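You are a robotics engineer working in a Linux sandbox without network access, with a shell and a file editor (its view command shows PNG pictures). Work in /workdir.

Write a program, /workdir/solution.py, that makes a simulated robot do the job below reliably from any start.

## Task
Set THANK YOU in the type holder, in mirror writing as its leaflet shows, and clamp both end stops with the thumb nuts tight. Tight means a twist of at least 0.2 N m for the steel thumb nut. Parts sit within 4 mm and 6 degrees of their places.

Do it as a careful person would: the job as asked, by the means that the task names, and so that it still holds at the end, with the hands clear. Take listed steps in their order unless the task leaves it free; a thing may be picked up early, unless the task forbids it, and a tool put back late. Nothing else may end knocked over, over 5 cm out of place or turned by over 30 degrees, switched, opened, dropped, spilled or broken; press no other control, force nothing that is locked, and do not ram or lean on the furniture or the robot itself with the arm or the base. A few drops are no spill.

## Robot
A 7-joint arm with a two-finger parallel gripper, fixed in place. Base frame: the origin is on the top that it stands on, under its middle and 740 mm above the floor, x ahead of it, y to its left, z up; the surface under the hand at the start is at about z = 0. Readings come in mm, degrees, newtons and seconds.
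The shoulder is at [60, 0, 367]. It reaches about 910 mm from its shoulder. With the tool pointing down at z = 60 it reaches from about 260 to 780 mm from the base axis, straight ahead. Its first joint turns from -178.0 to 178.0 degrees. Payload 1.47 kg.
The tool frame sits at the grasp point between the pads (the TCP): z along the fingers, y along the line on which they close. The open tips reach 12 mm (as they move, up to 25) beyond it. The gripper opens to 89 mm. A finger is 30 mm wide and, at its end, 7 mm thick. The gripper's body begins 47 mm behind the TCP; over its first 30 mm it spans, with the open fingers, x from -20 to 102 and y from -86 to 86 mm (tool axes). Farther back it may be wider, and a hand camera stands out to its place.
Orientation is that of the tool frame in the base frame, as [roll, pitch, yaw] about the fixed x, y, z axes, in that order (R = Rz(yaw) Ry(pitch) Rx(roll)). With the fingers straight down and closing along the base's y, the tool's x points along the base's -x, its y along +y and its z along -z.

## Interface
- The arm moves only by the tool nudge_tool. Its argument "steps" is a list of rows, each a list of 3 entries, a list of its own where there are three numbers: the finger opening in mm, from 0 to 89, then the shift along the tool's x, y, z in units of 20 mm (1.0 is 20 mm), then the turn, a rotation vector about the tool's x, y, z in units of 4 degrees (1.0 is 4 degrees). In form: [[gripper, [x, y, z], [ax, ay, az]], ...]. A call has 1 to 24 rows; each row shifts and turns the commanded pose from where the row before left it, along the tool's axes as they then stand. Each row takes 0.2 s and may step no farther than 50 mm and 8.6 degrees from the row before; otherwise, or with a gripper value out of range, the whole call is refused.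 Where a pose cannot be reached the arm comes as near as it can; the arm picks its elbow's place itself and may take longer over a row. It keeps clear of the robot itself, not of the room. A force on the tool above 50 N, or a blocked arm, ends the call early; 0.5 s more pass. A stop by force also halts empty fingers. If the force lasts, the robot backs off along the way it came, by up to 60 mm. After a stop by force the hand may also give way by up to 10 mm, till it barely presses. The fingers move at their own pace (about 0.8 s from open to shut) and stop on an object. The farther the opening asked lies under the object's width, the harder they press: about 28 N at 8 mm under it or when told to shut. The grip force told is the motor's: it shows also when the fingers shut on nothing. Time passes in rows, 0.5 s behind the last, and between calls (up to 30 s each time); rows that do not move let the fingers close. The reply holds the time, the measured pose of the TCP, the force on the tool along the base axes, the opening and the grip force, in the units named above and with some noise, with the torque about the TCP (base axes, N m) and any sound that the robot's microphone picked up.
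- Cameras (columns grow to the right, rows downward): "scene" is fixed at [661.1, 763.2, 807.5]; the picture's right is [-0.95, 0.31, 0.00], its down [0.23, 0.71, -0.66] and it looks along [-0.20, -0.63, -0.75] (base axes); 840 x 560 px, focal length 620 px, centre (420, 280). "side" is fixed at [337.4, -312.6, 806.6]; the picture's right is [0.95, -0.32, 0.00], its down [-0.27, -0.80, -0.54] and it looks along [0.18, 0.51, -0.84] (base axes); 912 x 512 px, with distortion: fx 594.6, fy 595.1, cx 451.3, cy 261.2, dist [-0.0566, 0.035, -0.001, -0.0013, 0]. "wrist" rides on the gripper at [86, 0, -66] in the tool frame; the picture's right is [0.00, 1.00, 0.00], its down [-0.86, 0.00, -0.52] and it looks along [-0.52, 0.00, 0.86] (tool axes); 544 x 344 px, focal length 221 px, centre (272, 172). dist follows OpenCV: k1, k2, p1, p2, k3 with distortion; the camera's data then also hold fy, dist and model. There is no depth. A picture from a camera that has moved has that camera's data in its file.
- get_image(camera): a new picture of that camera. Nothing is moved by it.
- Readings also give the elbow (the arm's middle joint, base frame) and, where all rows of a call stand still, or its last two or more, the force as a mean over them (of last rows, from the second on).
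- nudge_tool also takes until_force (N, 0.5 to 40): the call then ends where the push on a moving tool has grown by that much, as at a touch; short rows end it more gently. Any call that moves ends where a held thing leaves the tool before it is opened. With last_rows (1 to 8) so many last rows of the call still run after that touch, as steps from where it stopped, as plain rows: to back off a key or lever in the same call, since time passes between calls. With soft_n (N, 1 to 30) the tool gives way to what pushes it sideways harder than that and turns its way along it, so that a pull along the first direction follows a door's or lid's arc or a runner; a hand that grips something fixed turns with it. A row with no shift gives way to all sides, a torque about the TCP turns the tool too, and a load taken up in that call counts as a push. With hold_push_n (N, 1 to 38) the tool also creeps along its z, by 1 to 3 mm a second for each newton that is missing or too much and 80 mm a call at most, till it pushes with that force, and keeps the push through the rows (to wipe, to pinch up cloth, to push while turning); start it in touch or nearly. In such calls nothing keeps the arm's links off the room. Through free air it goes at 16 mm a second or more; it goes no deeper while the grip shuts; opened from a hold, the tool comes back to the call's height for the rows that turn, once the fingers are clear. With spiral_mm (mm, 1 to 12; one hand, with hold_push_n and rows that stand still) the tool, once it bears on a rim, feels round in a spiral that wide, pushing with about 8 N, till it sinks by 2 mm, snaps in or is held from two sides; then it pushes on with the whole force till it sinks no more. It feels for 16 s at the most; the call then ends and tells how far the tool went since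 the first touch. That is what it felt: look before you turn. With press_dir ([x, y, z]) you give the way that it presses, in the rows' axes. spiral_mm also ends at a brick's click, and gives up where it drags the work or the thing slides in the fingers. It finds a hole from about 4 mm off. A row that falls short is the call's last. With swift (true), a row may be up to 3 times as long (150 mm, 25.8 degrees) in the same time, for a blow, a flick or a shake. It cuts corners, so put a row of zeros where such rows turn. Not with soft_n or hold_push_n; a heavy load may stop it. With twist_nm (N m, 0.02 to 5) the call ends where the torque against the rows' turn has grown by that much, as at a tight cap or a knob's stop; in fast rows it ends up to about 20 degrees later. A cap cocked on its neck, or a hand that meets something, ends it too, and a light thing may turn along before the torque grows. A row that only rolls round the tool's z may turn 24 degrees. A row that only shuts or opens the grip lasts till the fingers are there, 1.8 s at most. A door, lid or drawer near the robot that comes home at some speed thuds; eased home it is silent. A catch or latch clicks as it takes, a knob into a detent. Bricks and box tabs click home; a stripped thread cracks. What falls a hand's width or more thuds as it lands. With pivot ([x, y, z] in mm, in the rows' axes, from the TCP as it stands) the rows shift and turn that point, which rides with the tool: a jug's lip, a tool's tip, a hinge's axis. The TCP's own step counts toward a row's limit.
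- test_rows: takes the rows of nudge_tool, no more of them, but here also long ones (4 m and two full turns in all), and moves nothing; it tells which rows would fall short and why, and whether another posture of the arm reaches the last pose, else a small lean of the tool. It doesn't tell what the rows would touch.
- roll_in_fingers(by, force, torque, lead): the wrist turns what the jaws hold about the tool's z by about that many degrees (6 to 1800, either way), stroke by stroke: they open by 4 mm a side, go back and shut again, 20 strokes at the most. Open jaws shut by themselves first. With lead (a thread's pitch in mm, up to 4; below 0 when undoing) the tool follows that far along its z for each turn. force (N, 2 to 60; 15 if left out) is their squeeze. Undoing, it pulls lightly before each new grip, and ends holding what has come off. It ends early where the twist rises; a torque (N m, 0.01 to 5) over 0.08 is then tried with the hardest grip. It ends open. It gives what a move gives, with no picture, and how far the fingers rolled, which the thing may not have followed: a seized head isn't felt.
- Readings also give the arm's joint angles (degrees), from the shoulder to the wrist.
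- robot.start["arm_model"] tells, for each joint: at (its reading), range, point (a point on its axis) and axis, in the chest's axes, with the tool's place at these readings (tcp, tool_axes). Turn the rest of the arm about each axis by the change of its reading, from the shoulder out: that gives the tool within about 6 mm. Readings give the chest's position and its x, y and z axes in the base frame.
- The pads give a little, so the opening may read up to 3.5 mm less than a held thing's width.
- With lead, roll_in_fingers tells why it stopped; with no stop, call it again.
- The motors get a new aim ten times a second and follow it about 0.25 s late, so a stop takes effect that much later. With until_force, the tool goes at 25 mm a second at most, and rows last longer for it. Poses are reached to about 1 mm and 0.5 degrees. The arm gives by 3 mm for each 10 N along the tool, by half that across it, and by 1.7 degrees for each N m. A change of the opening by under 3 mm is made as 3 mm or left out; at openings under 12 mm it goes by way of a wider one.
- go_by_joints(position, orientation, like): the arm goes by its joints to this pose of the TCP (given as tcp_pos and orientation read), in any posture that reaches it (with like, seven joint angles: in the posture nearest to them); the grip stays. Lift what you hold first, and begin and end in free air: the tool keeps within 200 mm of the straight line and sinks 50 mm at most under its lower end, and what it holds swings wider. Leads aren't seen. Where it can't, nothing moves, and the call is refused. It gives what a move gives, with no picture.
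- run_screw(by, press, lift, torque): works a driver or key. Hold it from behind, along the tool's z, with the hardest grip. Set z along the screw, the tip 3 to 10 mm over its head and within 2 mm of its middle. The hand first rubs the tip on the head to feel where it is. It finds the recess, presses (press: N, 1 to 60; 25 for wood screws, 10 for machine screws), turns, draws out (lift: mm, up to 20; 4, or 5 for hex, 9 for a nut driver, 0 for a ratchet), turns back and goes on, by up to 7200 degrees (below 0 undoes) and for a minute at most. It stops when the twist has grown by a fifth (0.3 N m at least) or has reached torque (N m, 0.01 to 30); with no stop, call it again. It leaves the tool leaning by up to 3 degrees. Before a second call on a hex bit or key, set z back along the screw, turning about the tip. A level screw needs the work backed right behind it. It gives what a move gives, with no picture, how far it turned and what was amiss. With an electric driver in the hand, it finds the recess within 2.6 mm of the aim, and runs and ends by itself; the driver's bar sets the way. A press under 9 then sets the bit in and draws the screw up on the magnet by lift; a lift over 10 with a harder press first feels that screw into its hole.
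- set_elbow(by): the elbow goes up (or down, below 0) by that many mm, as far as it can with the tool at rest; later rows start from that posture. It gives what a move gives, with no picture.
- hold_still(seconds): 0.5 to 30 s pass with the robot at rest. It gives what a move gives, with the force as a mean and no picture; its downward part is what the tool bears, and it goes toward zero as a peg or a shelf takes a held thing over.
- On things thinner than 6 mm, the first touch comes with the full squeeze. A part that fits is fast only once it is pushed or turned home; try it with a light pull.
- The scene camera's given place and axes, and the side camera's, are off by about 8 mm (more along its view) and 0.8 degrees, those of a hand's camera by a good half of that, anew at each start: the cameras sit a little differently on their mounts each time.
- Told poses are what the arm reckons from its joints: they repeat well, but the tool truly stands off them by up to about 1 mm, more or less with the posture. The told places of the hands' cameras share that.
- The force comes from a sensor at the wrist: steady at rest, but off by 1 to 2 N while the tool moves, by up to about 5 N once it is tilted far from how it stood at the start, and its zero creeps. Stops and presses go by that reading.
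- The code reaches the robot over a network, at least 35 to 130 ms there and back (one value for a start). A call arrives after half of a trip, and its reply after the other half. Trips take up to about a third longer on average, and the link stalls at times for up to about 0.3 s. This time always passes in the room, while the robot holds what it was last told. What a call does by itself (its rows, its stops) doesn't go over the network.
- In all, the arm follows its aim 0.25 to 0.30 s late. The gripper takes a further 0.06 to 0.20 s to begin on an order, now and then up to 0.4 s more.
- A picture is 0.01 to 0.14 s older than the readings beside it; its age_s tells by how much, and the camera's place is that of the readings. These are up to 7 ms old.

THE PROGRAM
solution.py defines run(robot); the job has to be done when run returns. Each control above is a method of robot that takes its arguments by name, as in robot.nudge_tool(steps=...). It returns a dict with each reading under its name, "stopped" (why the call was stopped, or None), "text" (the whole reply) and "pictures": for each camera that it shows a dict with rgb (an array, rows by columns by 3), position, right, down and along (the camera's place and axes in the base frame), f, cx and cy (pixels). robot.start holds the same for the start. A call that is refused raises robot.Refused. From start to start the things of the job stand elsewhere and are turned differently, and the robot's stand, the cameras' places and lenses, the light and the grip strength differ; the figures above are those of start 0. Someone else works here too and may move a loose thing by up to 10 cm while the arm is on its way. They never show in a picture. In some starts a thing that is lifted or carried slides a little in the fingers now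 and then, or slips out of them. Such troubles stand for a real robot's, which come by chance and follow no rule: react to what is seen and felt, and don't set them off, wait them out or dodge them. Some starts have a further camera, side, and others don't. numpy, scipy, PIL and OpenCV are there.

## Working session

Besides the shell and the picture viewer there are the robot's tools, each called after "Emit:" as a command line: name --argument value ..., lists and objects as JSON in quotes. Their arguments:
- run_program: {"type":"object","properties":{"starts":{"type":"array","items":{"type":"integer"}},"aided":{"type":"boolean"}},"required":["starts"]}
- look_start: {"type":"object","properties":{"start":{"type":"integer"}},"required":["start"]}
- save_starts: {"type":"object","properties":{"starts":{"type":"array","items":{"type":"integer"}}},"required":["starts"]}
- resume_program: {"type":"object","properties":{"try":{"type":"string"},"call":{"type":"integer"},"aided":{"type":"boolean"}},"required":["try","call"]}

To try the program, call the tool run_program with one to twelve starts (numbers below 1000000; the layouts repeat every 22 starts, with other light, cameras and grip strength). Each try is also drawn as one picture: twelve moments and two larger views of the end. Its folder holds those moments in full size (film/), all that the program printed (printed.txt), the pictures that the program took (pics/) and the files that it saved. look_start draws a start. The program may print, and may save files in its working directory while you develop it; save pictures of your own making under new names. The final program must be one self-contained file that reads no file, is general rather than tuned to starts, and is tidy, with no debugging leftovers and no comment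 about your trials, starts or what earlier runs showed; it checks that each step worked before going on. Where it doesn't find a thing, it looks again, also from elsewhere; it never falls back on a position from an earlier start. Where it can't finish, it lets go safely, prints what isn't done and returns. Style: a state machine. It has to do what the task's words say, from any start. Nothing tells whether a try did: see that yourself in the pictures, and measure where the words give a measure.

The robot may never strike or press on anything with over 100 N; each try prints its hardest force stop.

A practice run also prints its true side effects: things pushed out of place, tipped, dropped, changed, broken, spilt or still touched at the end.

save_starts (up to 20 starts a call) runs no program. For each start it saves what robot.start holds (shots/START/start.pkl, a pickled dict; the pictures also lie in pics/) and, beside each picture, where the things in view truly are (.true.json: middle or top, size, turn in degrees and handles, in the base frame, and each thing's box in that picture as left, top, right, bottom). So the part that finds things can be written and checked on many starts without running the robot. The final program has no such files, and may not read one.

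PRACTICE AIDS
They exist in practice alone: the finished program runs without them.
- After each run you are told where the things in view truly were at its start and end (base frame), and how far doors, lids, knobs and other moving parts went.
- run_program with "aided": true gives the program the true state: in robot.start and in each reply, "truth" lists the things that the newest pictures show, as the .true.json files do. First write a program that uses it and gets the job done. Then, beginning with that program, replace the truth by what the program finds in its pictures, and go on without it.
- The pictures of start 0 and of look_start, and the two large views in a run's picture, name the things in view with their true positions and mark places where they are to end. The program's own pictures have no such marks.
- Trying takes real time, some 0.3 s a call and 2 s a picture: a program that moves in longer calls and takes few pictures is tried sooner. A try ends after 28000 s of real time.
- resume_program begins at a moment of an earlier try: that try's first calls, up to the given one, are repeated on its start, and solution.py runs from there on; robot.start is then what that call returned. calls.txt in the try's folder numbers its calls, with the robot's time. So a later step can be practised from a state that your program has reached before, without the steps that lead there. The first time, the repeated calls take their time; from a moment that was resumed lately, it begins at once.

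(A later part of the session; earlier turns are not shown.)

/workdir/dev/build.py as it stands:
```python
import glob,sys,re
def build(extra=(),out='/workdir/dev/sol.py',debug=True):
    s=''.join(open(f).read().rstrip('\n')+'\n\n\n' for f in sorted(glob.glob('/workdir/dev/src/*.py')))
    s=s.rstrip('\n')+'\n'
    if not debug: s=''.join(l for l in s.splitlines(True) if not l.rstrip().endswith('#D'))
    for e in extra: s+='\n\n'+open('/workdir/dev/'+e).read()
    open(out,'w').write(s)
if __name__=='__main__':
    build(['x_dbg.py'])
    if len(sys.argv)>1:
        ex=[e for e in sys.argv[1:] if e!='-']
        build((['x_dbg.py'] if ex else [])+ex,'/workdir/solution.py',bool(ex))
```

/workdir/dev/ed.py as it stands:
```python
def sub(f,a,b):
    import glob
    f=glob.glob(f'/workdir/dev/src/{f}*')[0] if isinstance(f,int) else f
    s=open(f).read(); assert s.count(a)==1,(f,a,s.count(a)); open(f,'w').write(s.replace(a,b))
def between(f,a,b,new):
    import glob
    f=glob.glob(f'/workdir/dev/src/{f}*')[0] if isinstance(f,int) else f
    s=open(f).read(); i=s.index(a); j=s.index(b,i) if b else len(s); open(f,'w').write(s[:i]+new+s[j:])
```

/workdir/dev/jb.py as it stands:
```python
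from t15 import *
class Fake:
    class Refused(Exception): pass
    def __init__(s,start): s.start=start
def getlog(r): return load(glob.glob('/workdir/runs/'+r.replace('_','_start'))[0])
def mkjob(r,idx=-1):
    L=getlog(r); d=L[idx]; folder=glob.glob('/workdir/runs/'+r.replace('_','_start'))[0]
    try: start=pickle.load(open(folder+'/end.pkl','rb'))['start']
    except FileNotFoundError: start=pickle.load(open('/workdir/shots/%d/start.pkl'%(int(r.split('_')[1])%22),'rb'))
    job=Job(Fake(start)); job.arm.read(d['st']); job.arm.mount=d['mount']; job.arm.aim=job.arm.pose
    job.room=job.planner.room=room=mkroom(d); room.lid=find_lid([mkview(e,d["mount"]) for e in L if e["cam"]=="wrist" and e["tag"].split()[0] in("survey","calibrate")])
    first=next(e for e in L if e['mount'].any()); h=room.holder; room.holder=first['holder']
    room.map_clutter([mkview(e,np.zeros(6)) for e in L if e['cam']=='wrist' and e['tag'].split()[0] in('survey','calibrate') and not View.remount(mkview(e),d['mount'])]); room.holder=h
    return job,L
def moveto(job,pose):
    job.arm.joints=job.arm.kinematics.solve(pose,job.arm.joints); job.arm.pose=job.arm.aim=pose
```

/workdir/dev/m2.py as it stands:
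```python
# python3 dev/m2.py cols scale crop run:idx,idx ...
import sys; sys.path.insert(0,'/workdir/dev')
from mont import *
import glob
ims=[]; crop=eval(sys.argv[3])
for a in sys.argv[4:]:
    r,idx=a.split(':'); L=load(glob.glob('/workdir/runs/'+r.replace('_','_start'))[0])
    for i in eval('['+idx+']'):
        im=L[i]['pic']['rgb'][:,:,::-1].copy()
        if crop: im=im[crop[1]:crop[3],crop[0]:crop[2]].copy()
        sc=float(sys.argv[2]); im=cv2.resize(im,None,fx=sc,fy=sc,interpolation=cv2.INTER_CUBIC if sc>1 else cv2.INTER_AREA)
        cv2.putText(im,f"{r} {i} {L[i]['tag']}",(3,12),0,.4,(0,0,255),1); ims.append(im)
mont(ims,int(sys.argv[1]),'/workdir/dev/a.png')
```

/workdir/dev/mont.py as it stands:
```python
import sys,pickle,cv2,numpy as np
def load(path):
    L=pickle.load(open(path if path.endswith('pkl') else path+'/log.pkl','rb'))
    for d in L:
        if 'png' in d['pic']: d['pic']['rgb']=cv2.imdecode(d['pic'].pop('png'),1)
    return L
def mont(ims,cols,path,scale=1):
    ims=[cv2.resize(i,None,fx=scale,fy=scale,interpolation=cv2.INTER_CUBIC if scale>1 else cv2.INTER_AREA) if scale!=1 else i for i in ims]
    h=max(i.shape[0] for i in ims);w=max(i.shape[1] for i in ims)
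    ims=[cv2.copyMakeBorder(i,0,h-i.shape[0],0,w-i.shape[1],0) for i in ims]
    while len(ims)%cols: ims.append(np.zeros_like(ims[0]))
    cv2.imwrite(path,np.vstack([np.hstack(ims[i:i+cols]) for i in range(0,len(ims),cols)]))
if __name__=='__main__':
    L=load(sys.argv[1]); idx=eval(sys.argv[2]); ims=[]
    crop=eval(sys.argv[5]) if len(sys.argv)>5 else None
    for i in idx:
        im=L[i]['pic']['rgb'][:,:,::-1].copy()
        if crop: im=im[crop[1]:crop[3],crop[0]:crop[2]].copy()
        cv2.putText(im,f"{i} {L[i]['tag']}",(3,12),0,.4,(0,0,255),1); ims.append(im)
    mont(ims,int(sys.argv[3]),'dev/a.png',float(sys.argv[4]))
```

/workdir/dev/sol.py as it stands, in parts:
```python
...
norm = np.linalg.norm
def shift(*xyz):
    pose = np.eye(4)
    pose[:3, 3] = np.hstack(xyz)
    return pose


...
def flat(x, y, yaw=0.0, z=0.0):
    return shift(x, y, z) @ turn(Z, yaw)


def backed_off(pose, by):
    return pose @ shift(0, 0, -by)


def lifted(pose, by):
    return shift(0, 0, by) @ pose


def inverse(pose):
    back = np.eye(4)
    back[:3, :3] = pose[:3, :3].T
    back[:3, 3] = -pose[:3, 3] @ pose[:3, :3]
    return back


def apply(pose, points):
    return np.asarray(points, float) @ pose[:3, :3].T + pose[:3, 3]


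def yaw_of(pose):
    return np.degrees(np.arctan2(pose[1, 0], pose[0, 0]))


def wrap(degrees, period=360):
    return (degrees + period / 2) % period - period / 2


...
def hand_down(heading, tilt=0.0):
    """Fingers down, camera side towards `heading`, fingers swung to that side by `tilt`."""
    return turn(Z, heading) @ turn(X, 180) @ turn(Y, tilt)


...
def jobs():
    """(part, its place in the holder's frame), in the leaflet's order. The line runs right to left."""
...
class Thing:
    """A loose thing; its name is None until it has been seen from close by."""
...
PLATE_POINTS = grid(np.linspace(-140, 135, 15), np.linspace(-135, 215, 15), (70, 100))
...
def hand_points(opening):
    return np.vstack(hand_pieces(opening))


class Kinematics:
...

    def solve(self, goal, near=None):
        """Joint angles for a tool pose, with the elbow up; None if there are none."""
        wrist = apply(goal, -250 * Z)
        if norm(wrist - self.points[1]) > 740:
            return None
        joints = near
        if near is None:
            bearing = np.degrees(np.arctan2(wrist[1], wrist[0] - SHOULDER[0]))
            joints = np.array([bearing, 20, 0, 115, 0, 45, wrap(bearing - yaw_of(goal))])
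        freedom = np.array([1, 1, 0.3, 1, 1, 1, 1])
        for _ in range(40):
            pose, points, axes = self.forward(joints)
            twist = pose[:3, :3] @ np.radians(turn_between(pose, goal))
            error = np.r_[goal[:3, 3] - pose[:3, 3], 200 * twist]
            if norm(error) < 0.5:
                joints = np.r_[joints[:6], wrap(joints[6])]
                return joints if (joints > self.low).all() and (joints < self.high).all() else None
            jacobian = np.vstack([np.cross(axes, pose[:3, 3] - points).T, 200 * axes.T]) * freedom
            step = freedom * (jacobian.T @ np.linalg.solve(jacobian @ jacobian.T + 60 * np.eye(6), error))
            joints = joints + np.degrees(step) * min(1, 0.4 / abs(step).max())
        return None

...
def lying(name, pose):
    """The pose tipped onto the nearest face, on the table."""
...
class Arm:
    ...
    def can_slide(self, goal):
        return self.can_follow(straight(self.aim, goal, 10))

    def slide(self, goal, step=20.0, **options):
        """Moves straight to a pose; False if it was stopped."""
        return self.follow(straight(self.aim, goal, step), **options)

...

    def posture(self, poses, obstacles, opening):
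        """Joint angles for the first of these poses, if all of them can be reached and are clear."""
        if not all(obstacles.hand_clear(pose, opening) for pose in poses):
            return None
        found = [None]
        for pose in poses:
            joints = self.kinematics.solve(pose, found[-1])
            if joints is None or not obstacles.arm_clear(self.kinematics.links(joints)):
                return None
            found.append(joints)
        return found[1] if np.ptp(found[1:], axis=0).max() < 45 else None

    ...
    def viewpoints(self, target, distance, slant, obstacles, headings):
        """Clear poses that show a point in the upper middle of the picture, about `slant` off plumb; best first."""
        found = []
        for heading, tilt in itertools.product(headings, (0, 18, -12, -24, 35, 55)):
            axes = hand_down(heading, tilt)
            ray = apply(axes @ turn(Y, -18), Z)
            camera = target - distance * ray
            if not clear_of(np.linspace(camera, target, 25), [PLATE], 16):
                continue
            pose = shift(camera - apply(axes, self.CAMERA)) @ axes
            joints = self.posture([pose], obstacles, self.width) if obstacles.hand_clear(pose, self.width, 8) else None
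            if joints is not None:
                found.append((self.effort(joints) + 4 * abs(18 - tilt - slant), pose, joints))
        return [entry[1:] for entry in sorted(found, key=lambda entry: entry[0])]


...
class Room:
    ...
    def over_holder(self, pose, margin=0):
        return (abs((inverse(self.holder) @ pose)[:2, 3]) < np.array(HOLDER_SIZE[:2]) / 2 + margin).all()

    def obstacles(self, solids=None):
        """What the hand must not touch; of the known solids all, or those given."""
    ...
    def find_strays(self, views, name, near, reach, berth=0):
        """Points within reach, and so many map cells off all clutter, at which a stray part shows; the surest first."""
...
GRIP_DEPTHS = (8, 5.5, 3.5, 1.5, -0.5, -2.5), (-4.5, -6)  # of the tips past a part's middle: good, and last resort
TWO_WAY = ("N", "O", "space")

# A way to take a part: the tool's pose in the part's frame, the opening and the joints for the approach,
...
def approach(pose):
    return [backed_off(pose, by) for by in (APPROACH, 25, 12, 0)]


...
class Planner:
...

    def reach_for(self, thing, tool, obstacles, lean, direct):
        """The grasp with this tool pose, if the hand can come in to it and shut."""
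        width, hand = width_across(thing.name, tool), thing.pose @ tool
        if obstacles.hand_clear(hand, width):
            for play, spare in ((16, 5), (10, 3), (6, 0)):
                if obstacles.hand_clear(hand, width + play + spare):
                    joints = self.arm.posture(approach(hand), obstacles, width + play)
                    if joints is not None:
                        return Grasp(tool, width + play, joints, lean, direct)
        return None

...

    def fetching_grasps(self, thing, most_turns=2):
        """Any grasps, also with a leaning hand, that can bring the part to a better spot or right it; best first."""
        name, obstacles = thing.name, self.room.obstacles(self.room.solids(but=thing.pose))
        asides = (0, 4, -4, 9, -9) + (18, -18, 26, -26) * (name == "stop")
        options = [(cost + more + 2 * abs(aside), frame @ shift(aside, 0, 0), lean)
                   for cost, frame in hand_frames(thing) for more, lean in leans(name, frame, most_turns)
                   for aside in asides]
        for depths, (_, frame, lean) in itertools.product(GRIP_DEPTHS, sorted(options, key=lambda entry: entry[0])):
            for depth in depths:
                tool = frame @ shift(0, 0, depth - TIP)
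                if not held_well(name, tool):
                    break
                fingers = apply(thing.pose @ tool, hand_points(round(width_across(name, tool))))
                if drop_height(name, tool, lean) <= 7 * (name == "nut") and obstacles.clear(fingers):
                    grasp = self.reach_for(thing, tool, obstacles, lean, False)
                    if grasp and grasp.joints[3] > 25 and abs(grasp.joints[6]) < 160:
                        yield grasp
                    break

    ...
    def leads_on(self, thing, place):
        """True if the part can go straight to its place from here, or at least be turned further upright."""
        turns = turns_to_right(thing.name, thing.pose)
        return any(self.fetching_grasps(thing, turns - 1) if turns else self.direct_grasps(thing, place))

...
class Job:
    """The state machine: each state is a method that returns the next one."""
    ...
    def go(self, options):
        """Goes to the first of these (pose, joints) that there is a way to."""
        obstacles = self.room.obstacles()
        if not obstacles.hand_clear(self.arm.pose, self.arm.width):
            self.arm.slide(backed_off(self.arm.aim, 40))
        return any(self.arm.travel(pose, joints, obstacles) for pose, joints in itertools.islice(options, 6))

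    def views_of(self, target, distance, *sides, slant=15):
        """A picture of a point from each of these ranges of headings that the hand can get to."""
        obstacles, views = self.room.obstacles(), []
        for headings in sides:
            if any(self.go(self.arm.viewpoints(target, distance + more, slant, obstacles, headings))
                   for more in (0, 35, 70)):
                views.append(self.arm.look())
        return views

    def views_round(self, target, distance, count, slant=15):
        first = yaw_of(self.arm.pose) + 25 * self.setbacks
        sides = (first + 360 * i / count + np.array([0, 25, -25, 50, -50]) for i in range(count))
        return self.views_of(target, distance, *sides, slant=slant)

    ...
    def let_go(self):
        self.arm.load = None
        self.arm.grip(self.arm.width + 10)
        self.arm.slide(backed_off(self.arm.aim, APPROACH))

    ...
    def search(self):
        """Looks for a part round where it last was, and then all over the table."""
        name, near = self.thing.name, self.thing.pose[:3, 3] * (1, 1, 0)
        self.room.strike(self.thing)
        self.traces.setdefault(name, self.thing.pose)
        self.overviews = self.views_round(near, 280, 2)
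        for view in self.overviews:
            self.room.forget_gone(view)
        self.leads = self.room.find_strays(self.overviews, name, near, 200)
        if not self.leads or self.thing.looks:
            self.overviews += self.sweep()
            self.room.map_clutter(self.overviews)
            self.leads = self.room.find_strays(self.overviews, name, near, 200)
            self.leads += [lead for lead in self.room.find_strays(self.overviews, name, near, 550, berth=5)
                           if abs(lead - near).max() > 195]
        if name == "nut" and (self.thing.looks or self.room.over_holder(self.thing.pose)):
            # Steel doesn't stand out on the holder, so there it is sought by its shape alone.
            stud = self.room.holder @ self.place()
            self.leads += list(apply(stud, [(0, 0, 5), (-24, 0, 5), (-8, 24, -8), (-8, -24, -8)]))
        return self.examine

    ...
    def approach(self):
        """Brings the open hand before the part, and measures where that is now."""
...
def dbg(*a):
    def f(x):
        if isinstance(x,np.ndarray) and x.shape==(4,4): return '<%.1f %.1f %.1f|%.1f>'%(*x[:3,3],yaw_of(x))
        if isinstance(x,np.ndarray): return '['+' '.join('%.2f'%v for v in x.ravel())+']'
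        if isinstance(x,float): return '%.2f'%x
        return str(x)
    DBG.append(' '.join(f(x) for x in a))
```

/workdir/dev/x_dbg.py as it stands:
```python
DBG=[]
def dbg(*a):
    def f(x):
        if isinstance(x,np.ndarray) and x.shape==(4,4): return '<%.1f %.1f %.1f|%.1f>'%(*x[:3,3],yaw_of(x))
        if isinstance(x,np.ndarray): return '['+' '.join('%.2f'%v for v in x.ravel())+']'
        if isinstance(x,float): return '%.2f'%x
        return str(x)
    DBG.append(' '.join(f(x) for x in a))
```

```bash
cd /workdir/dev; cat > t73.py <<'EOF'
# which places under the plate can be reached?
from jb import *
import sol
if len(sys.argv)>2: sol.TILTS=sol.TILTS+tuple(map(int,sys.argv[2:]))
L=getlog('054_116'); idx=next(i for i,e in enumerate(L) if e['tag'].startswith('approach space'))
job,L=mkjob('054_116',idx); R=job.room; P=job.planner; A=job.arm; K=A.kinematics
R.things=[]; rng=np.random.default_rng(0); t0=time.time()
def share(x,y):
    n=0
    for k in range(4):
        name=('space','H','A','nut')[k]
        pose=shift(x,y,0); pose[:3,:3]=Rotation.random(random_state=rng.integers(1e9)).as_matrix()
        if name=='nut': pose=shift(x,y,0)
        n+=any(P.fetching_grasps(Thing(name,lying(name,pose))))
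    return n
if sys.argv[1]=='0':
    xs=(-20,30,70,100,115,130); print('y\\x',xs)
    for y in (235,220,205,190,175,160): print(y,[share(x,y) for x in xs],flush=True)
else:
    xs=(85,100,115,130,145,160); print('y\\x',xs)
    for y in (140,100,50,0,-50,-100,-140): print(y,[share(x,y) if np.hypot(x,y)>125 else '-' for x in xs],flush=True)
print(time.time()-t0)
EOF
(timeout 280 python3 t73.py 0 > o0.txt & timeout 280 python3 t73.py 1 > o1.txt; wait); cat o0.txt o1.txt
cat > /tmp/e8.py <<'EOF'
import sys; sys.path.insert(0,'/workdir/dev')
from ed import *
sub(30,'''    def solve(self, goal, near=None):
        """Joint angles for a tool pose, with the elbow up; None if there are none."""
''','''    def solve(self, goal, near=None, swivel=0):
        """Joint angles for a tool pose, near the given ones or with the elbow up and swivelled so far; else None."""
''')
sub(30,"np.array([bearing, 20, 0, 115, 0, 45, wrap(bearing - yaw_of(goal))])","np.array([bearing - swivel, 20, swivel, 115, 0, 45, wrap(bearing - yaw_of(goal))])")
sub(60,"    def posture(self, poses, obstacles, opening):","    def posture(self, poses, obstacles, opening, swivel=0):")
sub(60,"self.kinematics.solve(pose, found[-1])","self.kinematics.solve(pose, found[-1], swivel)")
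sub(70,"    def reach_for(self, thing, tool, obstacles, lean, direct):","    def reach_for(self, thing, tool, obstacles, lean, direct, swivel=0):")
sub(70,"self.arm.posture(approach(hand), obstacles, width + play)","self.arm.posture(approach(hand), obstacles, width + play, swivel)")
sub(70,"""        for depths, (_, frame, lean) in itertools.product(GRIP_DEPTHS, sorted(options, key=lambda entry: entry[0])):
""","""        options.sort(key=lambda entry: entry[0])
        for depths, swivel, (_, frame, lean) in itertools.product(GRIP_DEPTHS, SWIVELS, options):
""")
sub(70,"self.reach_for(thing, tool, obstacles, lean, False)","self.reach_for(thing, tool, obstacles, lean, False, swivel)")
sub(70,'''TWO_WAY = ("N", "O", "space")
''','''SWIVELS = (0, 35, -35)  # of the elbow; to the side, it lets the hand point back at the robot
TWO_WAY = ("N", "O", "space")
''')
EOF
python3 /tmp/e8.py; python3 build.py; (timeout 280 python3 t73.py 0 > o0.txt & timeout 280 python3 t73.py 1 > o1.txt; wait); cat o0.txt o1.txt
```

```text
y\x (-20, 30, 70, 100, 115, 130)
235 [4, 4, 4, 4, 4, 4]
220 [4, 4, 4, 4, 4, 4]
205 [3, 4, 4, 3, 3, 4]
190 [0, 0, 0, 0, 0, 4]
175 [0, 0, 0, 0, 1, 4]
160 [0, 0, 0, 0, 2, 4]
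113.986492395401
y\x (85, 100, 115, 130, 145, 160)
140 [0, 0, 2, 4, 4, 4]
100 [0, 0, 3, 4, 4, 4]
50 ['-', '-', 1, 4, 4, 4]
0 ['-', '-', '-', 4, 4, 4]
-50 ['-', '-', 2, 4, 4, 4]
-100 [0, 0, 3, 4, 4, 4]
-140 [3, 2, 0, 3, 4, 4]
91.21534562110901
y\x (-20, 30, 70, 100, 115, 130)
235 [4, 4, 4, 4, 4, 4]
220 [4, 4, 4, 4, 4, 4]
205 [4, 4, 4, 4, 4, 4]
190 [4, 4, 0, 3, 4, 4]
175 [2, 3, 0, 4, 4, 4]
160 [0, 0, 0, 2, 4, 4]
214.71164655685425
y\x (85, 100, 115, 130, 145, 160)
140 [0, 3, 4, 4, 4, 4]
100 [0, 3, 4, 4, 4, 4]
50 ['-', '-', 4, 4, 4, 4]
0 ['-', '-', '-', 4, 4, 4]
-50 ['-', '-', 4, 4, 4, 4]
-100 [0, 4, 4, 4, 4, 4]
-140 [3, 2, 3, 4, 4, 4]
168.7755777835846
```

```bash
cd /workdir/dev; cat > /tmp/e9.py <<'EOF'
import sys; sys.path.insert(0,'/workdir/dev')
from ed import *
sub(70,"SWIVELS = (0, 35, -35) ","SWIVELS = (0, 35, -35, 55, -55) ")
sub(70,"    def fetching_grasps(self, thing, most_turns=2):","    def fetching_grasps(self, thing, most_turns=2, swivels=SWIVELS):")
sub(70,"itertools.product(GRIP_DEPTHS, SWIVELS, options)","itertools.product(GRIP_DEPTHS, swivels, options)")
sub(70,"self.fetching_grasps(thing, turns - 1) if","self.fetching_grasps(thing, turns - 1, (0,)) if")
EOF
python3 /tmp/e9.py; cat > x_built.py <<'EOF'
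_init=Room.__init__
def _i(s): _init(s); s.built=list(jobs())[:5]
Room.__init__=_i
EOF
python3 build.py x_tap.py x_built.py; timeout 400 python3 t73.py 0; sed -n '180,197p' ../runs/062_start22006/calls.txt | tr '\n' ';'
```

```text
y\x (-20, 30, 70, 100, 115, 130)
235 [4, 4, 4, 4, 4, 4]
220 [4, 4, 4, 4, 4, 4]
205 [4, 4, 4, 4, 4, 4]
190 [4, 4, 4, 4, 4, 4]
175 [2, 3, 1, 4, 4, 4]
160 [0, 0, 0, 2, 4, 4]
265.87703013420105
180 261.8 s go_by_joints;181 261.9 s get_image;182 264.5 s go_by_joints;183 264.6 s get_image;184 268.9 s nudge_tool;185 271.2 s go_by_joints;186 271.3 s test_rows;187 271.4 s get_image;188 272.5 s nudge_tool;189 274.8 s nudge_tool;190 276.0 s nudge_tool;191 276.1 s get_image;192 277.6 s nudge_tool;193 279.3 s go_by_joints;194 280.8 s nudge_tool;195 281.8 s nudge_tool;196 283.1 s go_by_joints;197 283.2 s get_image;
```

Emit:
resume_program --try "062_start22006" --call 200 --aided true

```text
start 22006: the program ran to its end; ended at 940 s after 419 calls; force stops 0; side effects: none; picture: runs/063_start22006/film.png
truly, at the start (base frame, mm): type holder middle [88.0, 366.0, 19.0], turned -6.0 degrees; letter t type middle [133.0, 495.0, 12.0], turned 78.0 degrees; letter h type middle [389.0, 132.0, 12.0], turned -27.0 degrees; letter a type middle [195.0, 475.0, 12.0], turned 45.0 degrees; letter n type middle [224.0, 171.0, 12.0], turned 114.0 degrees; letter k type middle [215.0, 724.0, 12.0], turned -132.0 degrees; brass space middle [137.0, 224.0, 10.0], turned 123.0 degrees; letter y type middle [347.0, 494.0, 12.0], turned 65.0 degrees; letter o type middle [298.0, 379.0, 12.0], turned -35.0 degrees; letter u type middle [26.0, 665.0, 12.0], turned 110.0 degrees; black end stop middle [276.0, 589.0, 8.0], turned -103.0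 degrees; black end stop middle [334.0, 285.0, 8.0], turned 145.0 degrees; steel thumb nut middle [102.0, 636.0, 7.0], turned -122.0 degrees; steel thumb nut middle [244.0, 225.0, 7.0], turned 112.0 degrees; letter v type middle [150.0, 140.0, 12.0], turned -90.0 degrees
truly, at the end (base frame, mm): type holder middle [88.0, 365.0, 19.0], turned -6.0 degrees; letter t type middle [21.0, 373.0, 32.0], turned 174.0 degrees; letter h type middle [37.0, 371.0, 32.0], turned 174.0 degrees; letter a type middle [54.0, 369.0, 32.0], turned 174.0 degrees; letter n type middle [71.0, 368.0, 32.0], turned -6.0 degrees; letter k type middle [88.0, 366.0, 32.0], turned 174.0 degrees; brass space middle [104.0, 364.0, 30.0], turned 173.0 degrees; letter y type middle [120.0, 362.0, 32.0], turned 173.0 degrees; letter o type middle [137.0, 360.0, 32.0], turned 173.0 degrees; letter u type middle [155.0, 358.0, 32.0], turned 173.0 degrees; black end stop middle [190.0, 354.0, 19.0], turned -6.0 degrees; black end stop middle [-14.0, 377.0, 19.0], turned 174.0 degrees; steel thumb nut middle [202.0, 353.0, 33.0], turned 39.0 degrees; steel thumb nut middle [-26.0, 378.0, 33.0], turned 121.0 degrees; letter v type middle [150.0, 140.0, 12.0], turned -90.0 degrees; letter r type middle [220.0, 80.0, 12.0], turned -90.0 degrees
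THANK YOU is set and both end stops are clamped.
On the way: the space lies awkwardly (2x).
On the way: the space slipped out of the fingers (1x).
rows [-7.00 30.00 40.00 138.00 12.00 6; 5 space slipped out of fingers; rows [60.00 -2.00 0.00 160.00 -4.00 37
```

```bash
cd /workdir/dev; awk '/^choose/{f=1} /approach Y/{f=0} f' ../runs/063_start22006/dbg.txt | grep -v "things\|stray" | head -90 | cut -c1-170
```

```text
choose None <217.2 142.3 90.6|-89.9>
search space <217.2 142.3 90.6|-89.9>
  pic 16 call 35
  pic 17 call 37
  pic 18 call 39
  pic 19 call 41
  pic 20 call 43
  pic 21 call 45
  pic 22 call 47
examine space <453.6 -145.3 329.9|69.9>
examine space <453.6 -145.3 329.9|69.9>
  pic 23 call 49
  pic 24 call 51
! examined space <114.2 182.8 7.0|88.3> [1.00 -0.00 0.00] 0.19 2
inspect space <160.1 165.4 155.0|-0.2>
choose space <160.1 165.4 155.0|-0.2>
approach space <160.1 165.4 155.0|-0.2>
  pic 25 call 56
  measured 0.43 <0.0 -0.1 0.3|-0.0> False 32.63 55.00
take space <171.2 184.1 57.5|-178.7>
! 5 the space lies awkwardly
set_down space <171.5 182.7 58.1|179.7>
  REFUSED go_by_joints it found no way there; nothing moved
! rows [-7.00 30.00 40.00 138.00 12.00 65.00 -153.00] [41.00 43.00 18.00 108.00 -12.00 77.00 -3.00] 84
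  stopped nudge_tool stopped in row 7: the held thing left the tool; the commanded  [198.1, 222.1, 111.6] [0.9, -0.4, 0.0]
  SOUND ['heard: thud']
lost space <198.1 222.1 111.6|163.8>
! 5 the space slipped out of the fingers
search space <222.7 223.2 129.6|163.8>
  pic 26 call 68
  pic 27 call 70
examine space <207.1 220.7 200.3|83.8>
  pic 28 call 72
  pic 29 call 74
  pic 30 call 76
! examined space <185.9 200.6 7.0|179.5> [-1.00 0.00 -0.00] 0.15 3
inspect space <175.4 202.9 90.8|-11.0>
choose space <175.4 202.9 90.8|-11.0>
review space <175.4 202.9 90.8|-11.0>
  pic 31 call 79
  pic 32 call 81
  review 2 [True, True, True, True, True]
choose space <77.6 343.5 153.6|63.6>
approach space <77.6 343.5 153.6|63.6>
  pic 33 call 84
  measured 0.28 <0.0 -0.1 0.9|0.0> False 37.00 75.00
take space <197.1 226.9 80.1|67.8>
! 5 the space lies awkwardly
set_down space <191.6 215.4 76.3|68.3>
  REFUSED go_by_joints it found no way there; nothing moved
! rows [60.00 -2.00 0.00 160.00 -4.00 37.00 -5.00] [95.00 44.00 -4.00 101.00 -49.00 73.00 145.00] 103
  stopped nudge_tool stopped in row 19: the force on the tool changed by as much as [209.4, 481.2, 36.7] [0.0, -0.5, 0.2]
  put <225.4 474.8 13.6|-21.8> [-0.34 -0.00 0.94]
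examine space <172.4 495.9 65.5|-21.6>
  pic 34 call 102
  pic 35 call 104
  pic 36 call 106
! examined space <221.2 476.2 9.5|-21.6> [-0.00 -0.00 -1.00] 0.18 3
inspect space <214.3 478.2 92.5|-16.9>
choose space <214.3 478.2 92.5|-16.9>
approach space <214.3 478.2 92.5|-16.9>
  pic 37 call 110
  measured 0.13 <0.0 -0.1 0.0|-0.2> True 37.00 0
take space <230.2 472.4 85.6|-21.8>
  pic 38 call 114
  gripped -0.10 0.18 [-0.61 -0.01 0.00]
carry space <229.9 472.3 79.7|-21.3>
  pic 39 call 117
  slide 0 0.84
  holder <-0.0 -0.4 0.0|0.0>
insert_type space <115.5 361.8 92.9|-6.5>
  stopped nudge_tool stopped in row 15: the force on the tool changed by as much as [119.7, 362.0, 55.1] [0.5, -0.2, 0.1]
  down [-4.27 -0.11 -0.05] [0.50 -0.20 0.10]
  slid [-0.32 -0.54 0.26] [0.60 -1.50 -0.50]
check space <114.8 362.3 105.5|-6.5>
  pic 40 call 124
choose space <114.8 362.3 105.5|-6.5>
choose Y <128.7 359.9 106.2|173.8>
approach O <128.7 359.9 106.2|173.8>
  pic 45 call 146
  measured 0.21 <-0.1 0.3 0.0|1.2> True 37.00 0
take O <292.6 381.9 86.0|143.6>
  pic 46 call 150
  gripped -0.10 0.26 [0.27 0.12 0.00]
carry O <292.1 381.9 80.6|145.4>
  pic 47 call 155
  slide 0 0.91
  holder <0.0 -0.0 0.0|0.1>
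insert_type O <145.0 358.6 93.2|-6.5>
  stopped nudge_tool stopped in row 15: the force on the tool changed by as much as [149.6, 358.4, 55.9] [0.3, -0.9, 0.2]
```

```bash
cd /workdir/dev; cat > x_under.py <<'EOF'
# practice only: leaves parts just under the edge of the robot's plate
_carry=Job.carry
def carry(self):
    if 'rng' not in self.__dict__: self.rng=np.random.default_rng(int(abs(self.room.holder[0,3])*100)); self.hid=set(); self.which=set(self.rng.choice(13,4,replace=False))
    k=len(self.room.built); rng=self.rng; A=self.arm
    if k in self.hid or k not in self.which: return _carry(self)
    self.hid.add(k); ob=self.room.obstacles()
    for _ in range(200):
        d=rng.uniform(12,32)
        if rng.random()<0.5: xy,head=(135-d,rng.uniform(-120,200)),180
        else: xy,head=(rng.uniform(20,125),215-d),270
        if norm(xy)<135 or any(norm(t.pose[:2,3]-xy)<45 for t in self.room.things): continue
        if apply(inverse(self.room.leaflet),np.r_[xy,0])[0]<-520: continue
        hand=shift(xy,0)@hand_down(head+rng.uniform(-25,25),50); hand=shift(-apply(hand,A.load[:8]).mean(0)*(1,1,0)+np.r_[xy,0])@hand
        hand=lifted(hand,3-min(apply(hand,A.load[:len(A.load)//2])[:,2].min(),apply(hand,hand_points(21))[:,2].min()))
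        js=[A.posture(approach(hand),ob,A.width+12,s) for s in SWIVELS]; js=[j for j in js if j is not None and abs(j[6])<158]
        if js and self.go([(backed_off(hand,50),js[0])]) and A.can_slide(hand):
            A.slide(hand,4,until_force=4); dbg('! HID',self.thing.name,np.array(xy),js[0].round()); self.let_go()
            return self.lost
    return _carry(self)
Job.carry=carry
EOF
python3 build.py x_tap.py x_under.py
```

```text
(no output)
```

Emit:
run_program --starts '[160]' --aided true

```text
start 160: the program ran to its end; ended at 4636 s after 1628 calls; force stops 0; side effects: none; picture: runs/064_start160/film.png
truly, at the start (base frame, mm): type holder middle [88.0, 366.0, 19.0], turned -6.0 degrees; letter t type middle [133.0, 495.0, 12.0], turned 78.0 degrees; letter h type middle [389.0, 132.0, 12.0], turned -27.0 degrees; letter a type middle [195.0, 475.0, 12.0], turned 45.0 degrees; letter n type middle [224.0, 171.0, 12.0], turned 114.0 degrees; letter k type middle [215.0, 724.0, 12.0], turned -132.0 degrees; brass space middle [137.0, 224.0, 10.0], turned 123.0 degrees; letter y type middle [347.0, 494.0, 12.0], turned 65.0 degrees; letter o type middle [298.0, 379.0, 12.0], turned -35.0 degrees; letter u type middle [26.0, 665.0, 12.0], turned 110.0 degrees; black end stop middle [276.0, 589.0, 8.0], turned -103.0 degrees; black end stop middle [334.0, 285.0, 8.0], turned 145.0 degrees; steel thumb nut middle [102.0, 636.0, 7.0], turned -122.0 degrees; steel thumb nut middle [244.0, 225.0, 7.0], turned 112.0 degrees; type leaflet middle [514.0, 405.0, 133.0], turned -93.0 degrees; letter r type middle [220.0, 80.0, 12.0], turned -90.0 degrees
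truly, at the end (base frame, mm): type holder middle [88.0, 366.0, 19.0], turned -6.0 degrees; letter t type middle [20.0, 374.0, 32.0], turned 174.0 degrees; letter h type middle [37.0, 371.0, 32.0], turned 174.0 degrees; letter a type middle [54.0, 369.0, 32.0], turned 174.0 degrees; letter n type middle [71.0, 367.0, 32.0], turned -6.0 degrees; letter k type middle [88.0, 366.0, 32.0], turned 174.0 degrees; brass space middle [104.0, 364.0, 30.0], turned 174.0 degrees; letter y type middle [119.0, 362.0, 32.0], turned 174.0 degrees; letter o type middle [137.0, 360.0, 32.0], turned 174.0 degrees; letter u type middle [154.0, 358.0, 32.0], turned 174.0 degrees; black end stop middle [190.0, 355.0, 20.0], turned -6.0 degrees; black end stop middle [-14.0, 377.0, 19.0], turned 174.0 degrees; steel thumb nut middle [48.0, 183.0, 7.0], turned -44.0 degrees; steel thumb nut middle [-26.0, 378.0, 33.0], turned 125.0 degrees; letter v type middle [150.0, 140.0, 12.0], turned -90.0 degrees; letter r type middle [220.0, 80.0, 12.0], turned -90.0 degrees
Not done: nut; the nut was not found.
On the way: the A slipped out of the fingers (1x).
On the way: the A lies awkwardly (2x).
On the way: the K lies awkwardly (1x).
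On the way: the space lies awkwardly (1x).
On the way: the Y slipped out of the fingers (1x).
On the way: the Y lies awkwardly (2x).
On the way: the U slipped out of the fingers (1x).
On the way: the U lies awkwardly (2x).
On the way: the nut slipped out of the fingers (1x).
On the way: the nut was not found (17x).
On the way: the nut has moved (2x).
On the way: the fingers met something beside the nut (1x).
nut was not found; 12 nut was not found; 12 nut was not found; 12 nut was not found; 12 nut was not found; rows [38.00 -9.00 -1.00 173.00 -28.00 ; 12 nut was not found; rows [81.00 10.00 0.00 142.00 35.00 42; 12 nut was not found; 12 nut was not found; 12 nut was not found; GIVE UP nut was not found
```

```bash
cd /workdir/dev; grep "HID" ../runs/064_start160/dbg.txt; awk '/HID nut/{f=1} f' ../runs/064_start160/dbg.txt | grep -v "things\|^inspect\|^choose" | head -120 | cut -c1-130 | awk '/  pic/{printf "%s ",$2; next} {print}'
```

```text
! HID A [84.91 198.55] [37.00 53.00 50.00 123.00 -37.00 83.00 -152.00]
! HID Y [64.41 188.04] [39.00 52.00 50.00 125.00 -36.00 80.00 -151.00]
! HID U [77.73 183.64] [40.00 52.00 50.00 126.00 -38.00 81.00 -153.00]
! HID nut [41.89 196.72] [45.00 53.00 50.00 124.00 -35.00 80.00 -151.00]
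! HID nut [41.89 196.72] [45.00 53.00 50.00 124.00 -35.00 80.00 -151.00]
lost nut <35.0 252.3 63.7|-82.6>
! 12 the nut slipped out of the fingers
search nut <31.5 274.0 83.3|-82.6>
121 122   stray [161.47 357.58 40.00] 0.81
  stray [33.47 373.58 18.00] 0.74
  stray [85.47 361.58 50.00] 0.63
examine nut <33.2 257.7 200.2|72.5>
123 124 125 ! examined nut <163.6 357.5 13.0|178.8> [1.00 0.00 -0.00] 0.99 3
! examined nut <167.5 359.3 13.0|0.0> [-1.00 0.00 0.00] 0.99 3
examine nut <151.4 352.3 118.9|27.3>
126 127 128 ! examined nut <33.1 383.2 6.5|-76.1> [0.00 0.00 -1.00] 0.98 3
! examined nut <28.0 385.6 13.0|0.0> [-1.00 0.00 0.00] 0.98 3
examine nut <22.2 376.9 97.1|-17.9>
129 130 131 ! examined nut <82.4 360.2 13.0|0.0> [-1.00 0.00 0.00] 0.99 3
! examined nut <93.0 364.0 6.5|0.0> [0.00 0.00 1.00] 0.99 3
examine nut <96.5 364.6 129.1|-162.7>
! 12 the nut was not found
search nut <96.5 364.6 129.1|-162.7>
132 133   stray [73.47 365.58 50.00] 0.93
  stray [37.47 373.58 7.00] 0.63
134 135 136 137 138   stray [145.47 361.58 25.00] 1.68
  stray [89.47 369.58 18.00] 1.44
  stray [217.47 77.58 18.00] 1.22
  stray [143.47 360.08 25.00] 1.71
  stray [83.47 367.58 32.00] 1.39
  stray [218.47 82.58 12.00] 1.14
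examine nut <398.6 -124.0 329.7|69.9>
139 140 141 ! examined nut <149.5 367.9 13.0|0.0> [-1.00 0.00 0.00] 0.98 3
! examined nut <151.5 376.1 13.0|0.0> [-1.00 0.00 0.00] 0.90 3
examine nut <138.0 352.3 103.8|50.0>
142 143 144 ! examined nut <90.0 372.3 13.0|0.0> [-1.00 -0.00 -0.00] 0.98 3
examine nut <79.4 363.3 97.1|29.7>
145   REFUSED go_by_joints it found no way there; nothing moved
! rows [38.00 -6.00 -6.00 170.00 -15.00 38.00 -9.00] [58.00 -8.00 -10.00 177.00 99.00 3.00 59.00] 53
! SHORT examine nut ['row 4 (row 4: joint 4, 7 at its end (1 is at the shoulder); short by 4.0 mm and 2.0 degrees)']
146 147 ! examined nut <214.7 75.0 6.5|0.0> [0.00 0.00 -1.00] 0.98 3
! examined nut <214.8 75.0 6.5|0.0> [0.00 0.00 -1.00] 0.98 3
examine nut <205.7 75.2 96.8|9.7>
148 149 150 ! examined nut <190.1 356.4 13.0|-110.0> [1.00 0.00 -0.00] 0.98 3
! examined nut <190.7 357.8 13.0|-92.0> [1.00 0.00 0.00] 0.95 3
examine nut <190.3 355.7 117.0|-10.2>
151 152 153 ! examined nut <170.1 348.2 6.5|0.0> [0.00 0.00 1.00] 0.98 3
! examined nut <166.7 351.6 13.0|0.0> [1.00 -0.00 0.00] 0.96 3
examine nut <167.5 361.7 116.8|-30.3>
154 155 156 ! examined nut <194.8 372.5 6.5|0.0> [0.00 0.00 -1.00] 0.95 3
! examined nut <195.3 372.2 6.5|0.0> [0.00 0.00 -1.00] 0.98 3
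examine nut <205.9 384.0 104.8|-150.3>
157 158 159 ! examined nut <192.0 335.8 13.0|0.0> [-1.00 -0.00 -0.00] 0.92 3
! examined nut <195.0 335.5 13.0|0.0> [-1.00 0.00 0.00] 0.97 3
examine nut <190.3 318.7 104.6|89.9>
! 12 the nut was not found
search nut <190.3 318.7 104.6|89.9>
160 161   stray [77.47 365.58 50.00] 1.88
  stray [41.47 377.58 7.00] 1.44
162 163 164 165 166   stray [81.47 365.58 50.00] 2.34
  stray [45.47 377.58 7.00] 1.55
  stray [145.47 357.58 40.00] 1.54
  stray [83.47 367.58 40.00] 2.37
  stray [150.97 360.08 40.00] 1.57
  stray [38.47 375.08 7.00] 1.47
examine nut <454.4 -143.5 330.4|69.7>
167 168 169 ! examined nut <83.0 374.0 13.0|0.0> [-1.00 0.00 0.00] 0.98 3
! examined nut <82.9 375.4 13.0|0.0> [-1.00 -0.00 0.00] 0.92 3
examine nut <78.2 354.5 128.8|74.6>
170 171 172 ! examined nut <46.2 388.3 20.4|83.4> [0.67 -0.00 0.74] 0.81 3
! examined nut <47.9 394.0 13.0|0.0> [-1.00 0.00 0.00] 0.92 3
examine nut <43.5 366.1 85.7|79.6>
```

```bash
cd /workdir/dev; cat > /tmp/e10.py <<'EOF'
import sys; sys.path.insert(0,'/workdir/dev')
from ed import *
sub(80,'''        if name == "nut" and (self.thing.looks or self.room.over_holder(self.thing.pose)):
''','''            # The robot's plate hides what has rolled under it from above.
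            under = np.r_[np.clip(near, PLATE_POINTS.min(0) + 25, PLATE_POINTS.max(0) - 25)[:2], 0]
            if norm(under - near) < 220:
                self.leads[:0] = self.room.find_strays(self.views_round(under, 220, 4, slant=50), name, under, 90)
        if name == "nut" and (self.thing.looks or self.room.over_holder(self.thing.pose)):
''')
sub(60,"(0, 18, -12, -24, 35, 55)","(0, 18, -12, -24, -36, 35, 55)")
EOF
python3 /tmp/e10.py; python3 build.py; grep -n "pic 12[0-2] " ../runs/064_start160/dbg.txt; cat > t74.py <<'EOF'
from jb import *
job,L=mkjob('064_160',122); A=job.arm; ob=job.room.obstacles()
for tgt,ds in (((33,190,0),(220,255,290)),((48,183,7),(140,175,210)),((110,190,0),(220,255)),((110,50,0),(220,255)),((105,100,7),(140,175,210))):
  for d in ds:
    vs=A.viewpoints(np.array(tgt,float),d,50,ob,range(0,360,15))
    print(tgt,d,sorted((round(yaw_of(p)),round(np.degrees(np.arctan2(p[2,0],-p[2,2])))) for p,j in vs))
EOF
python3 t74.py
```

```text
534:  pic 120 call 625
541:  pic 121 call 639
542:  pic 122 call 641
(33, 190, 0) 220 [(75, -36), (75, -24), (90, -36), (90, -24), (105, -36), (105, -24)]
(33, 190, 0) 255 [(45, -36), (60, -36), (60, -24), (75, -36), (75, -24), (90, -36), (90, -24), (105, -36), (105, -24), (120, -36), (120, -24)]
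(33, 190, 0) 290 [(45, -36), (60, -36), (60, -24), (75, -36), (75, -24), (90, -36), (90, -24), (105, -36), (105, -24), (120, -36), (120, -24)]
(48, 183, 7) 140 []
(48, 183, 7) 175 []
(48, 183, 7) 210 [(90, -36)]
(110, 190, 0) 220 [(-15, -36), (-15, -24), (0, -36), (45, -36), (45, -24), (90, -36), (105, -36), (105, -24)]
(110, 190, 0) 255 [(-45, -36), (-30, -36), (-30, -24), (-15, -36), (-15, -24), (0, -36), (0, -24), (15, -36), (15, -24), (30, -36), (30, -24), (45, -36), (45, -24), (60, -36), (60, -24), (75, -36), (75, -24), (90, -36), (90, -24), (105, -36), (105, -24), (120, -36), (120, -24), (135, -36)]
(110, 50, 0) 220 [(-15, -36), (0, -36), (15, -36)]
(110, 50, 0) 255 [(-45, -36), (-30, -36), (-15, -36), (-15, -24), (0, -36), (0, -24), (15, -36), (15, -24), (30, -36), (30, -24), (45, -36)]
(105, 100, 7) 140 []
(105, 100, 7) 175 []
(105, 100, 7) 210 [(0, -36)]
```

```bash
cd /workdir/dev; cat > /tmp/e11.py <<'EOF'
import sys; sys.path.insert(0,'/workdir/dev')
from ed import *
sub(60,"(0, 18, -12, -24, -36, 35, 55))","(0, 18, -12, -24, 35, 55) + (-36,) * (slant > 30))")
sub(80,"for more in (0, 35, 70)):","for more in (0, 35, 70, 110)):")
EOF
python3 /tmp/e11.py; cat > x_built.py <<'EOF'
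_init=Room.__init__
def _i(s): _init(s); s.built=list(jobs())[:12]
Room.__init__=_i
_ji=Job.__init__
def _j(s,r): _ji(s,r); s.traces['nut']=flat(33,257)
Job.__init__=_j
EOF
python3 build.py x_tap.py x_built.py
```

```text
(no output)
```

Emit:
resume_program --try "064_start160" --call 640 --aided true

```text
start 160: the program ran to its end; ended at 2917 s after 692 calls; force stops 0; side effects: none; picture: runs/065_start160/film.png
truly, at the start (base frame, mm): type holder middle [88.0, 366.0, 19.0], turned -6.0 degrees; letter t type middle [133.0, 495.0, 12.0], turned 78.0 degrees; letter h type middle [389.0, 132.0, 12.0], turned -27.0 degrees; letter a type middle [195.0, 475.0, 12.0], turned 45.0 degrees; letter n type middle [224.0, 171.0, 12.0], turned 114.0 degrees; letter k type middle [215.0, 724.0, 12.0], turned -132.0 degrees; brass space middle [137.0, 224.0, 10.0], turned 123.0 degrees; letter y type middle [347.0, 494.0, 12.0], turned 65.0 degrees; letter o type middle [298.0, 379.0, 12.0], turned -35.0 degrees; letter u type middle [26.0, 665.0, 12.0], turned 110.0 degrees; black end stop middle [276.0, 589.0, 8.0], turned -103.0 degrees; black end stop middle [334.0, 285.0, 8.0], turned 145.0 degrees; steel thumb nut middle [102.0, 636.0, 7.0], turned -122.0 degrees; steel thumb nut middle [244.0, 225.0, 7.0], turned 112.0 degrees; type leaflet middle [514.0, 405.0, 133.0], turned -93.0 degrees; letter r type middle [220.0, 80.0, 12.0], turned -90.0 degrees
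truly, at the end (base frame, mm): type holder middle [88.0, 366.0, 19.0], turned -6.0 degrees; letter t type middle [21.0, 374.0, 32.0], turned 174.0 degrees; letter h type middle [37.0, 371.0, 32.0], turned 174.0 degrees; letter a type middle [54.0, 369.0, 32.0], turned 174.0 degrees; letter n type middle [72.0, 368.0, 32.0], turned -6.0 degrees; letter k type middle [89.0, 366.0, 32.0], turned 174.0 degrees; brass space middle [104.0, 364.0, 30.0], turned 174.0 degrees; letter y type middle [120.0, 362.0, 32.0], turned 174.0 degrees; letter o type middle [138.0, 360.0, 32.0], turned 174.0 degrees; letter u type middle [155.0, 359.0, 32.0], turned 174.0 degrees; black end stop middle [190.0, 354.0, 20.0], turned -6.0 degrees; black end stop middle [-13.0, 377.0, 19.0], turned 173.0 degrees; steel thumb nut middle [43.0, 184.0, 7.0], turned -44.0 degrees; steel thumb nut middle [-26.0, 379.0, 33.0], turned 118.0 degrees; letter v type middle [150.0, 140.0, 12.0], turned -90.0 degrees; letter r type middle [220.0, 80.0, 12.0], turned -90.0 degrees
Not done: nut; the nut is no longer where it was seen.
On the way: the nut was not found (9x).
On the way: the nut is no longer where it was seen (10x).
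On the way: the nut cannot be reached (2x).
onger where it was s; 12 nut was not found; 12 nut is no longer where it was s; 12 nut was not found; 12 nut was not found; 12 nut was not found; 12 nut cannot be reached; 12 nut is no longer where it was s; 12 nut was not found; 12 nut is no longer where it was s; GIVE UP nut is no longer where it
```

```bash
cd /workdir/dev; ls ../runs/065_start160; grep -n -B3 -A1 "examined nut <[3-5][0-9]\.. 1[78]" ../runs/065_start160/dbg.txt | grep "pic\|examined" | cut -c1-110 | head -40; grep -B2 "  measured" ../runs/065_start160/dbg.txt | grep "pic\|measured" | cut -c1-120
```

```text
calls.txt
dbg.txt
end.pkl
film
film.png
log.pkl
pics
printed.txt
solution.py
64-  pic 22 call 49
65:! examined nut <42.1 185.9 14.6|117.8> [0.39 -0.00 0.92] 0.56 1
142-  pic 54 call 113
143-  pic 55 call 115
145:! examined nut <43.5 181.7 6.5|0.0> [0.00 0.00 1.00] 0.67 3
146:! examined nut <43.5 181.6 6.5|0.0> [0.00 0.00 1.00] 0.67 3
165-  pic 59 call 127
166-  pic 60 call 129
168:! examined nut <42.8 188.3 6.5|0.0> [0.00 0.00 -1.00] 0.77 2
169:! examined nut <43.8 186.6 6.5|0.0> [0.00 0.00 1.00] 0.79 2
170:! examined nut <42.8 188.3 6.5|0.0> [0.00 0.00 -1.00] 0.76 2
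203-  pic 70 call 150
204-  pic 71 call 152
206:! examined nut <43.3 182.5 6.5|0.0> [0.00 0.00 -1.00] 0.68 2
229-  pic 78 call 170
230-  pic 79 call 172
232:! examined nut <44.2 182.7 6.5|0.0> [0.00 0.00 -1.00] 0.66 2
279-  pic 92 call 203
280:! examined nut <41.6 186.2 15.5|114.0> [0.35 -0.00 0.94] 0.64 1
281-! examined nut <42.4 194.7 22.1|115.4> [0.33 0.00 0.94] 0.63 1
283-  pic 93 call 205
284-  pic 94 call 207
286:! examined nut <42.8 181.5 6.5|0.0> [0.00 0.00 1.00] 0.66 2
287:! examined nut <42.8 181.5 6.5|0.0> [0.00 0.00 1.00] 0.65 2
310-  pic 99 call 220
311-  pic 100 call 222
313:! examined nut <42.2 188.1 6.5|0.0> [0.00 0.00 -1.00] 0.77 2
314:! examined nut <42.2 188.1 6.5|68.1> [-0.00 -0.00 -1.00] 0.77 2
346-  pic 110 call 243
347-  pic 111 call 245
349:! examined nut <41.4 188.1 16.6|110.8> [0.37 -0.00 0.93] 0.66 2
350:! examined nut <41.5 188.3 16.7|110.7> [0.37 0.00 0.93] 0.66 2
352-  pic 112 call 247
353-  pic 113 call 249
355:! examined nut <43.8 181.5 6.5|-9.6> [0.00 -0.00 1.00] 0.66 2
356:! examined nut <43.8 181.5 6.5|-11.3> [-0.00 -0.00 1.00] 0.67 2
390-  pic 122 call 268
391-  pic 123 call 270
393:! examined nut <44.0 181.7 6.5|16.1> [-0.00 0.00 1.00] 0.66 2
394:! examined nut <44.0 181.7 6.5|17.6> [-0.00 0.00 1.00] 0.66 2
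  pic 57 call 122
  measured 0.99 <-0.2 -0.6 0.0|0.0> False 42.00 55.00
  pic 72 call 157
  measured 0.86 <-0.2 2.2 0.0|0.0> False 42.00 -35.00
  pic 80 call 177
  measured 0.87 <-0.1 2.5 0.0|0.0> False 42.00 55.00
  pic 96 call 213
  measured 0.96 <0.7 0.5 0.0|0.0> False 42.00 -35.00
  pic 124 call 275
  measured 0.98 <0.3 0.1 0.0|-0.0> False 41.11 55.00
  pic 185 call 401
  measured 0.96 <0.2 0.5 0.0|0.0> False 42.00 55.00
  pic 196 call 428
  measured 0.96 <0.6 -1.0 0.0|0.0> False 42.00 -35.00
  pic 213 call 465
  measured 0.96 <0.4 1.3 0.0|0.0> False 41.11 -35.00
  pic 304 call 653
  measured 0.95 <-0.2 0.4 0.0|0.0> False 42.00 55.00
  pic 320 call 690
  measured 0.95 <0.2 1.5 0.0|0.0> False 42.00 55.00
```

```bash
cd /workdir/dev; python3 m2.py 3 1 None 065_160:54,55,57,72,96,124
```

```text
(no output)
```

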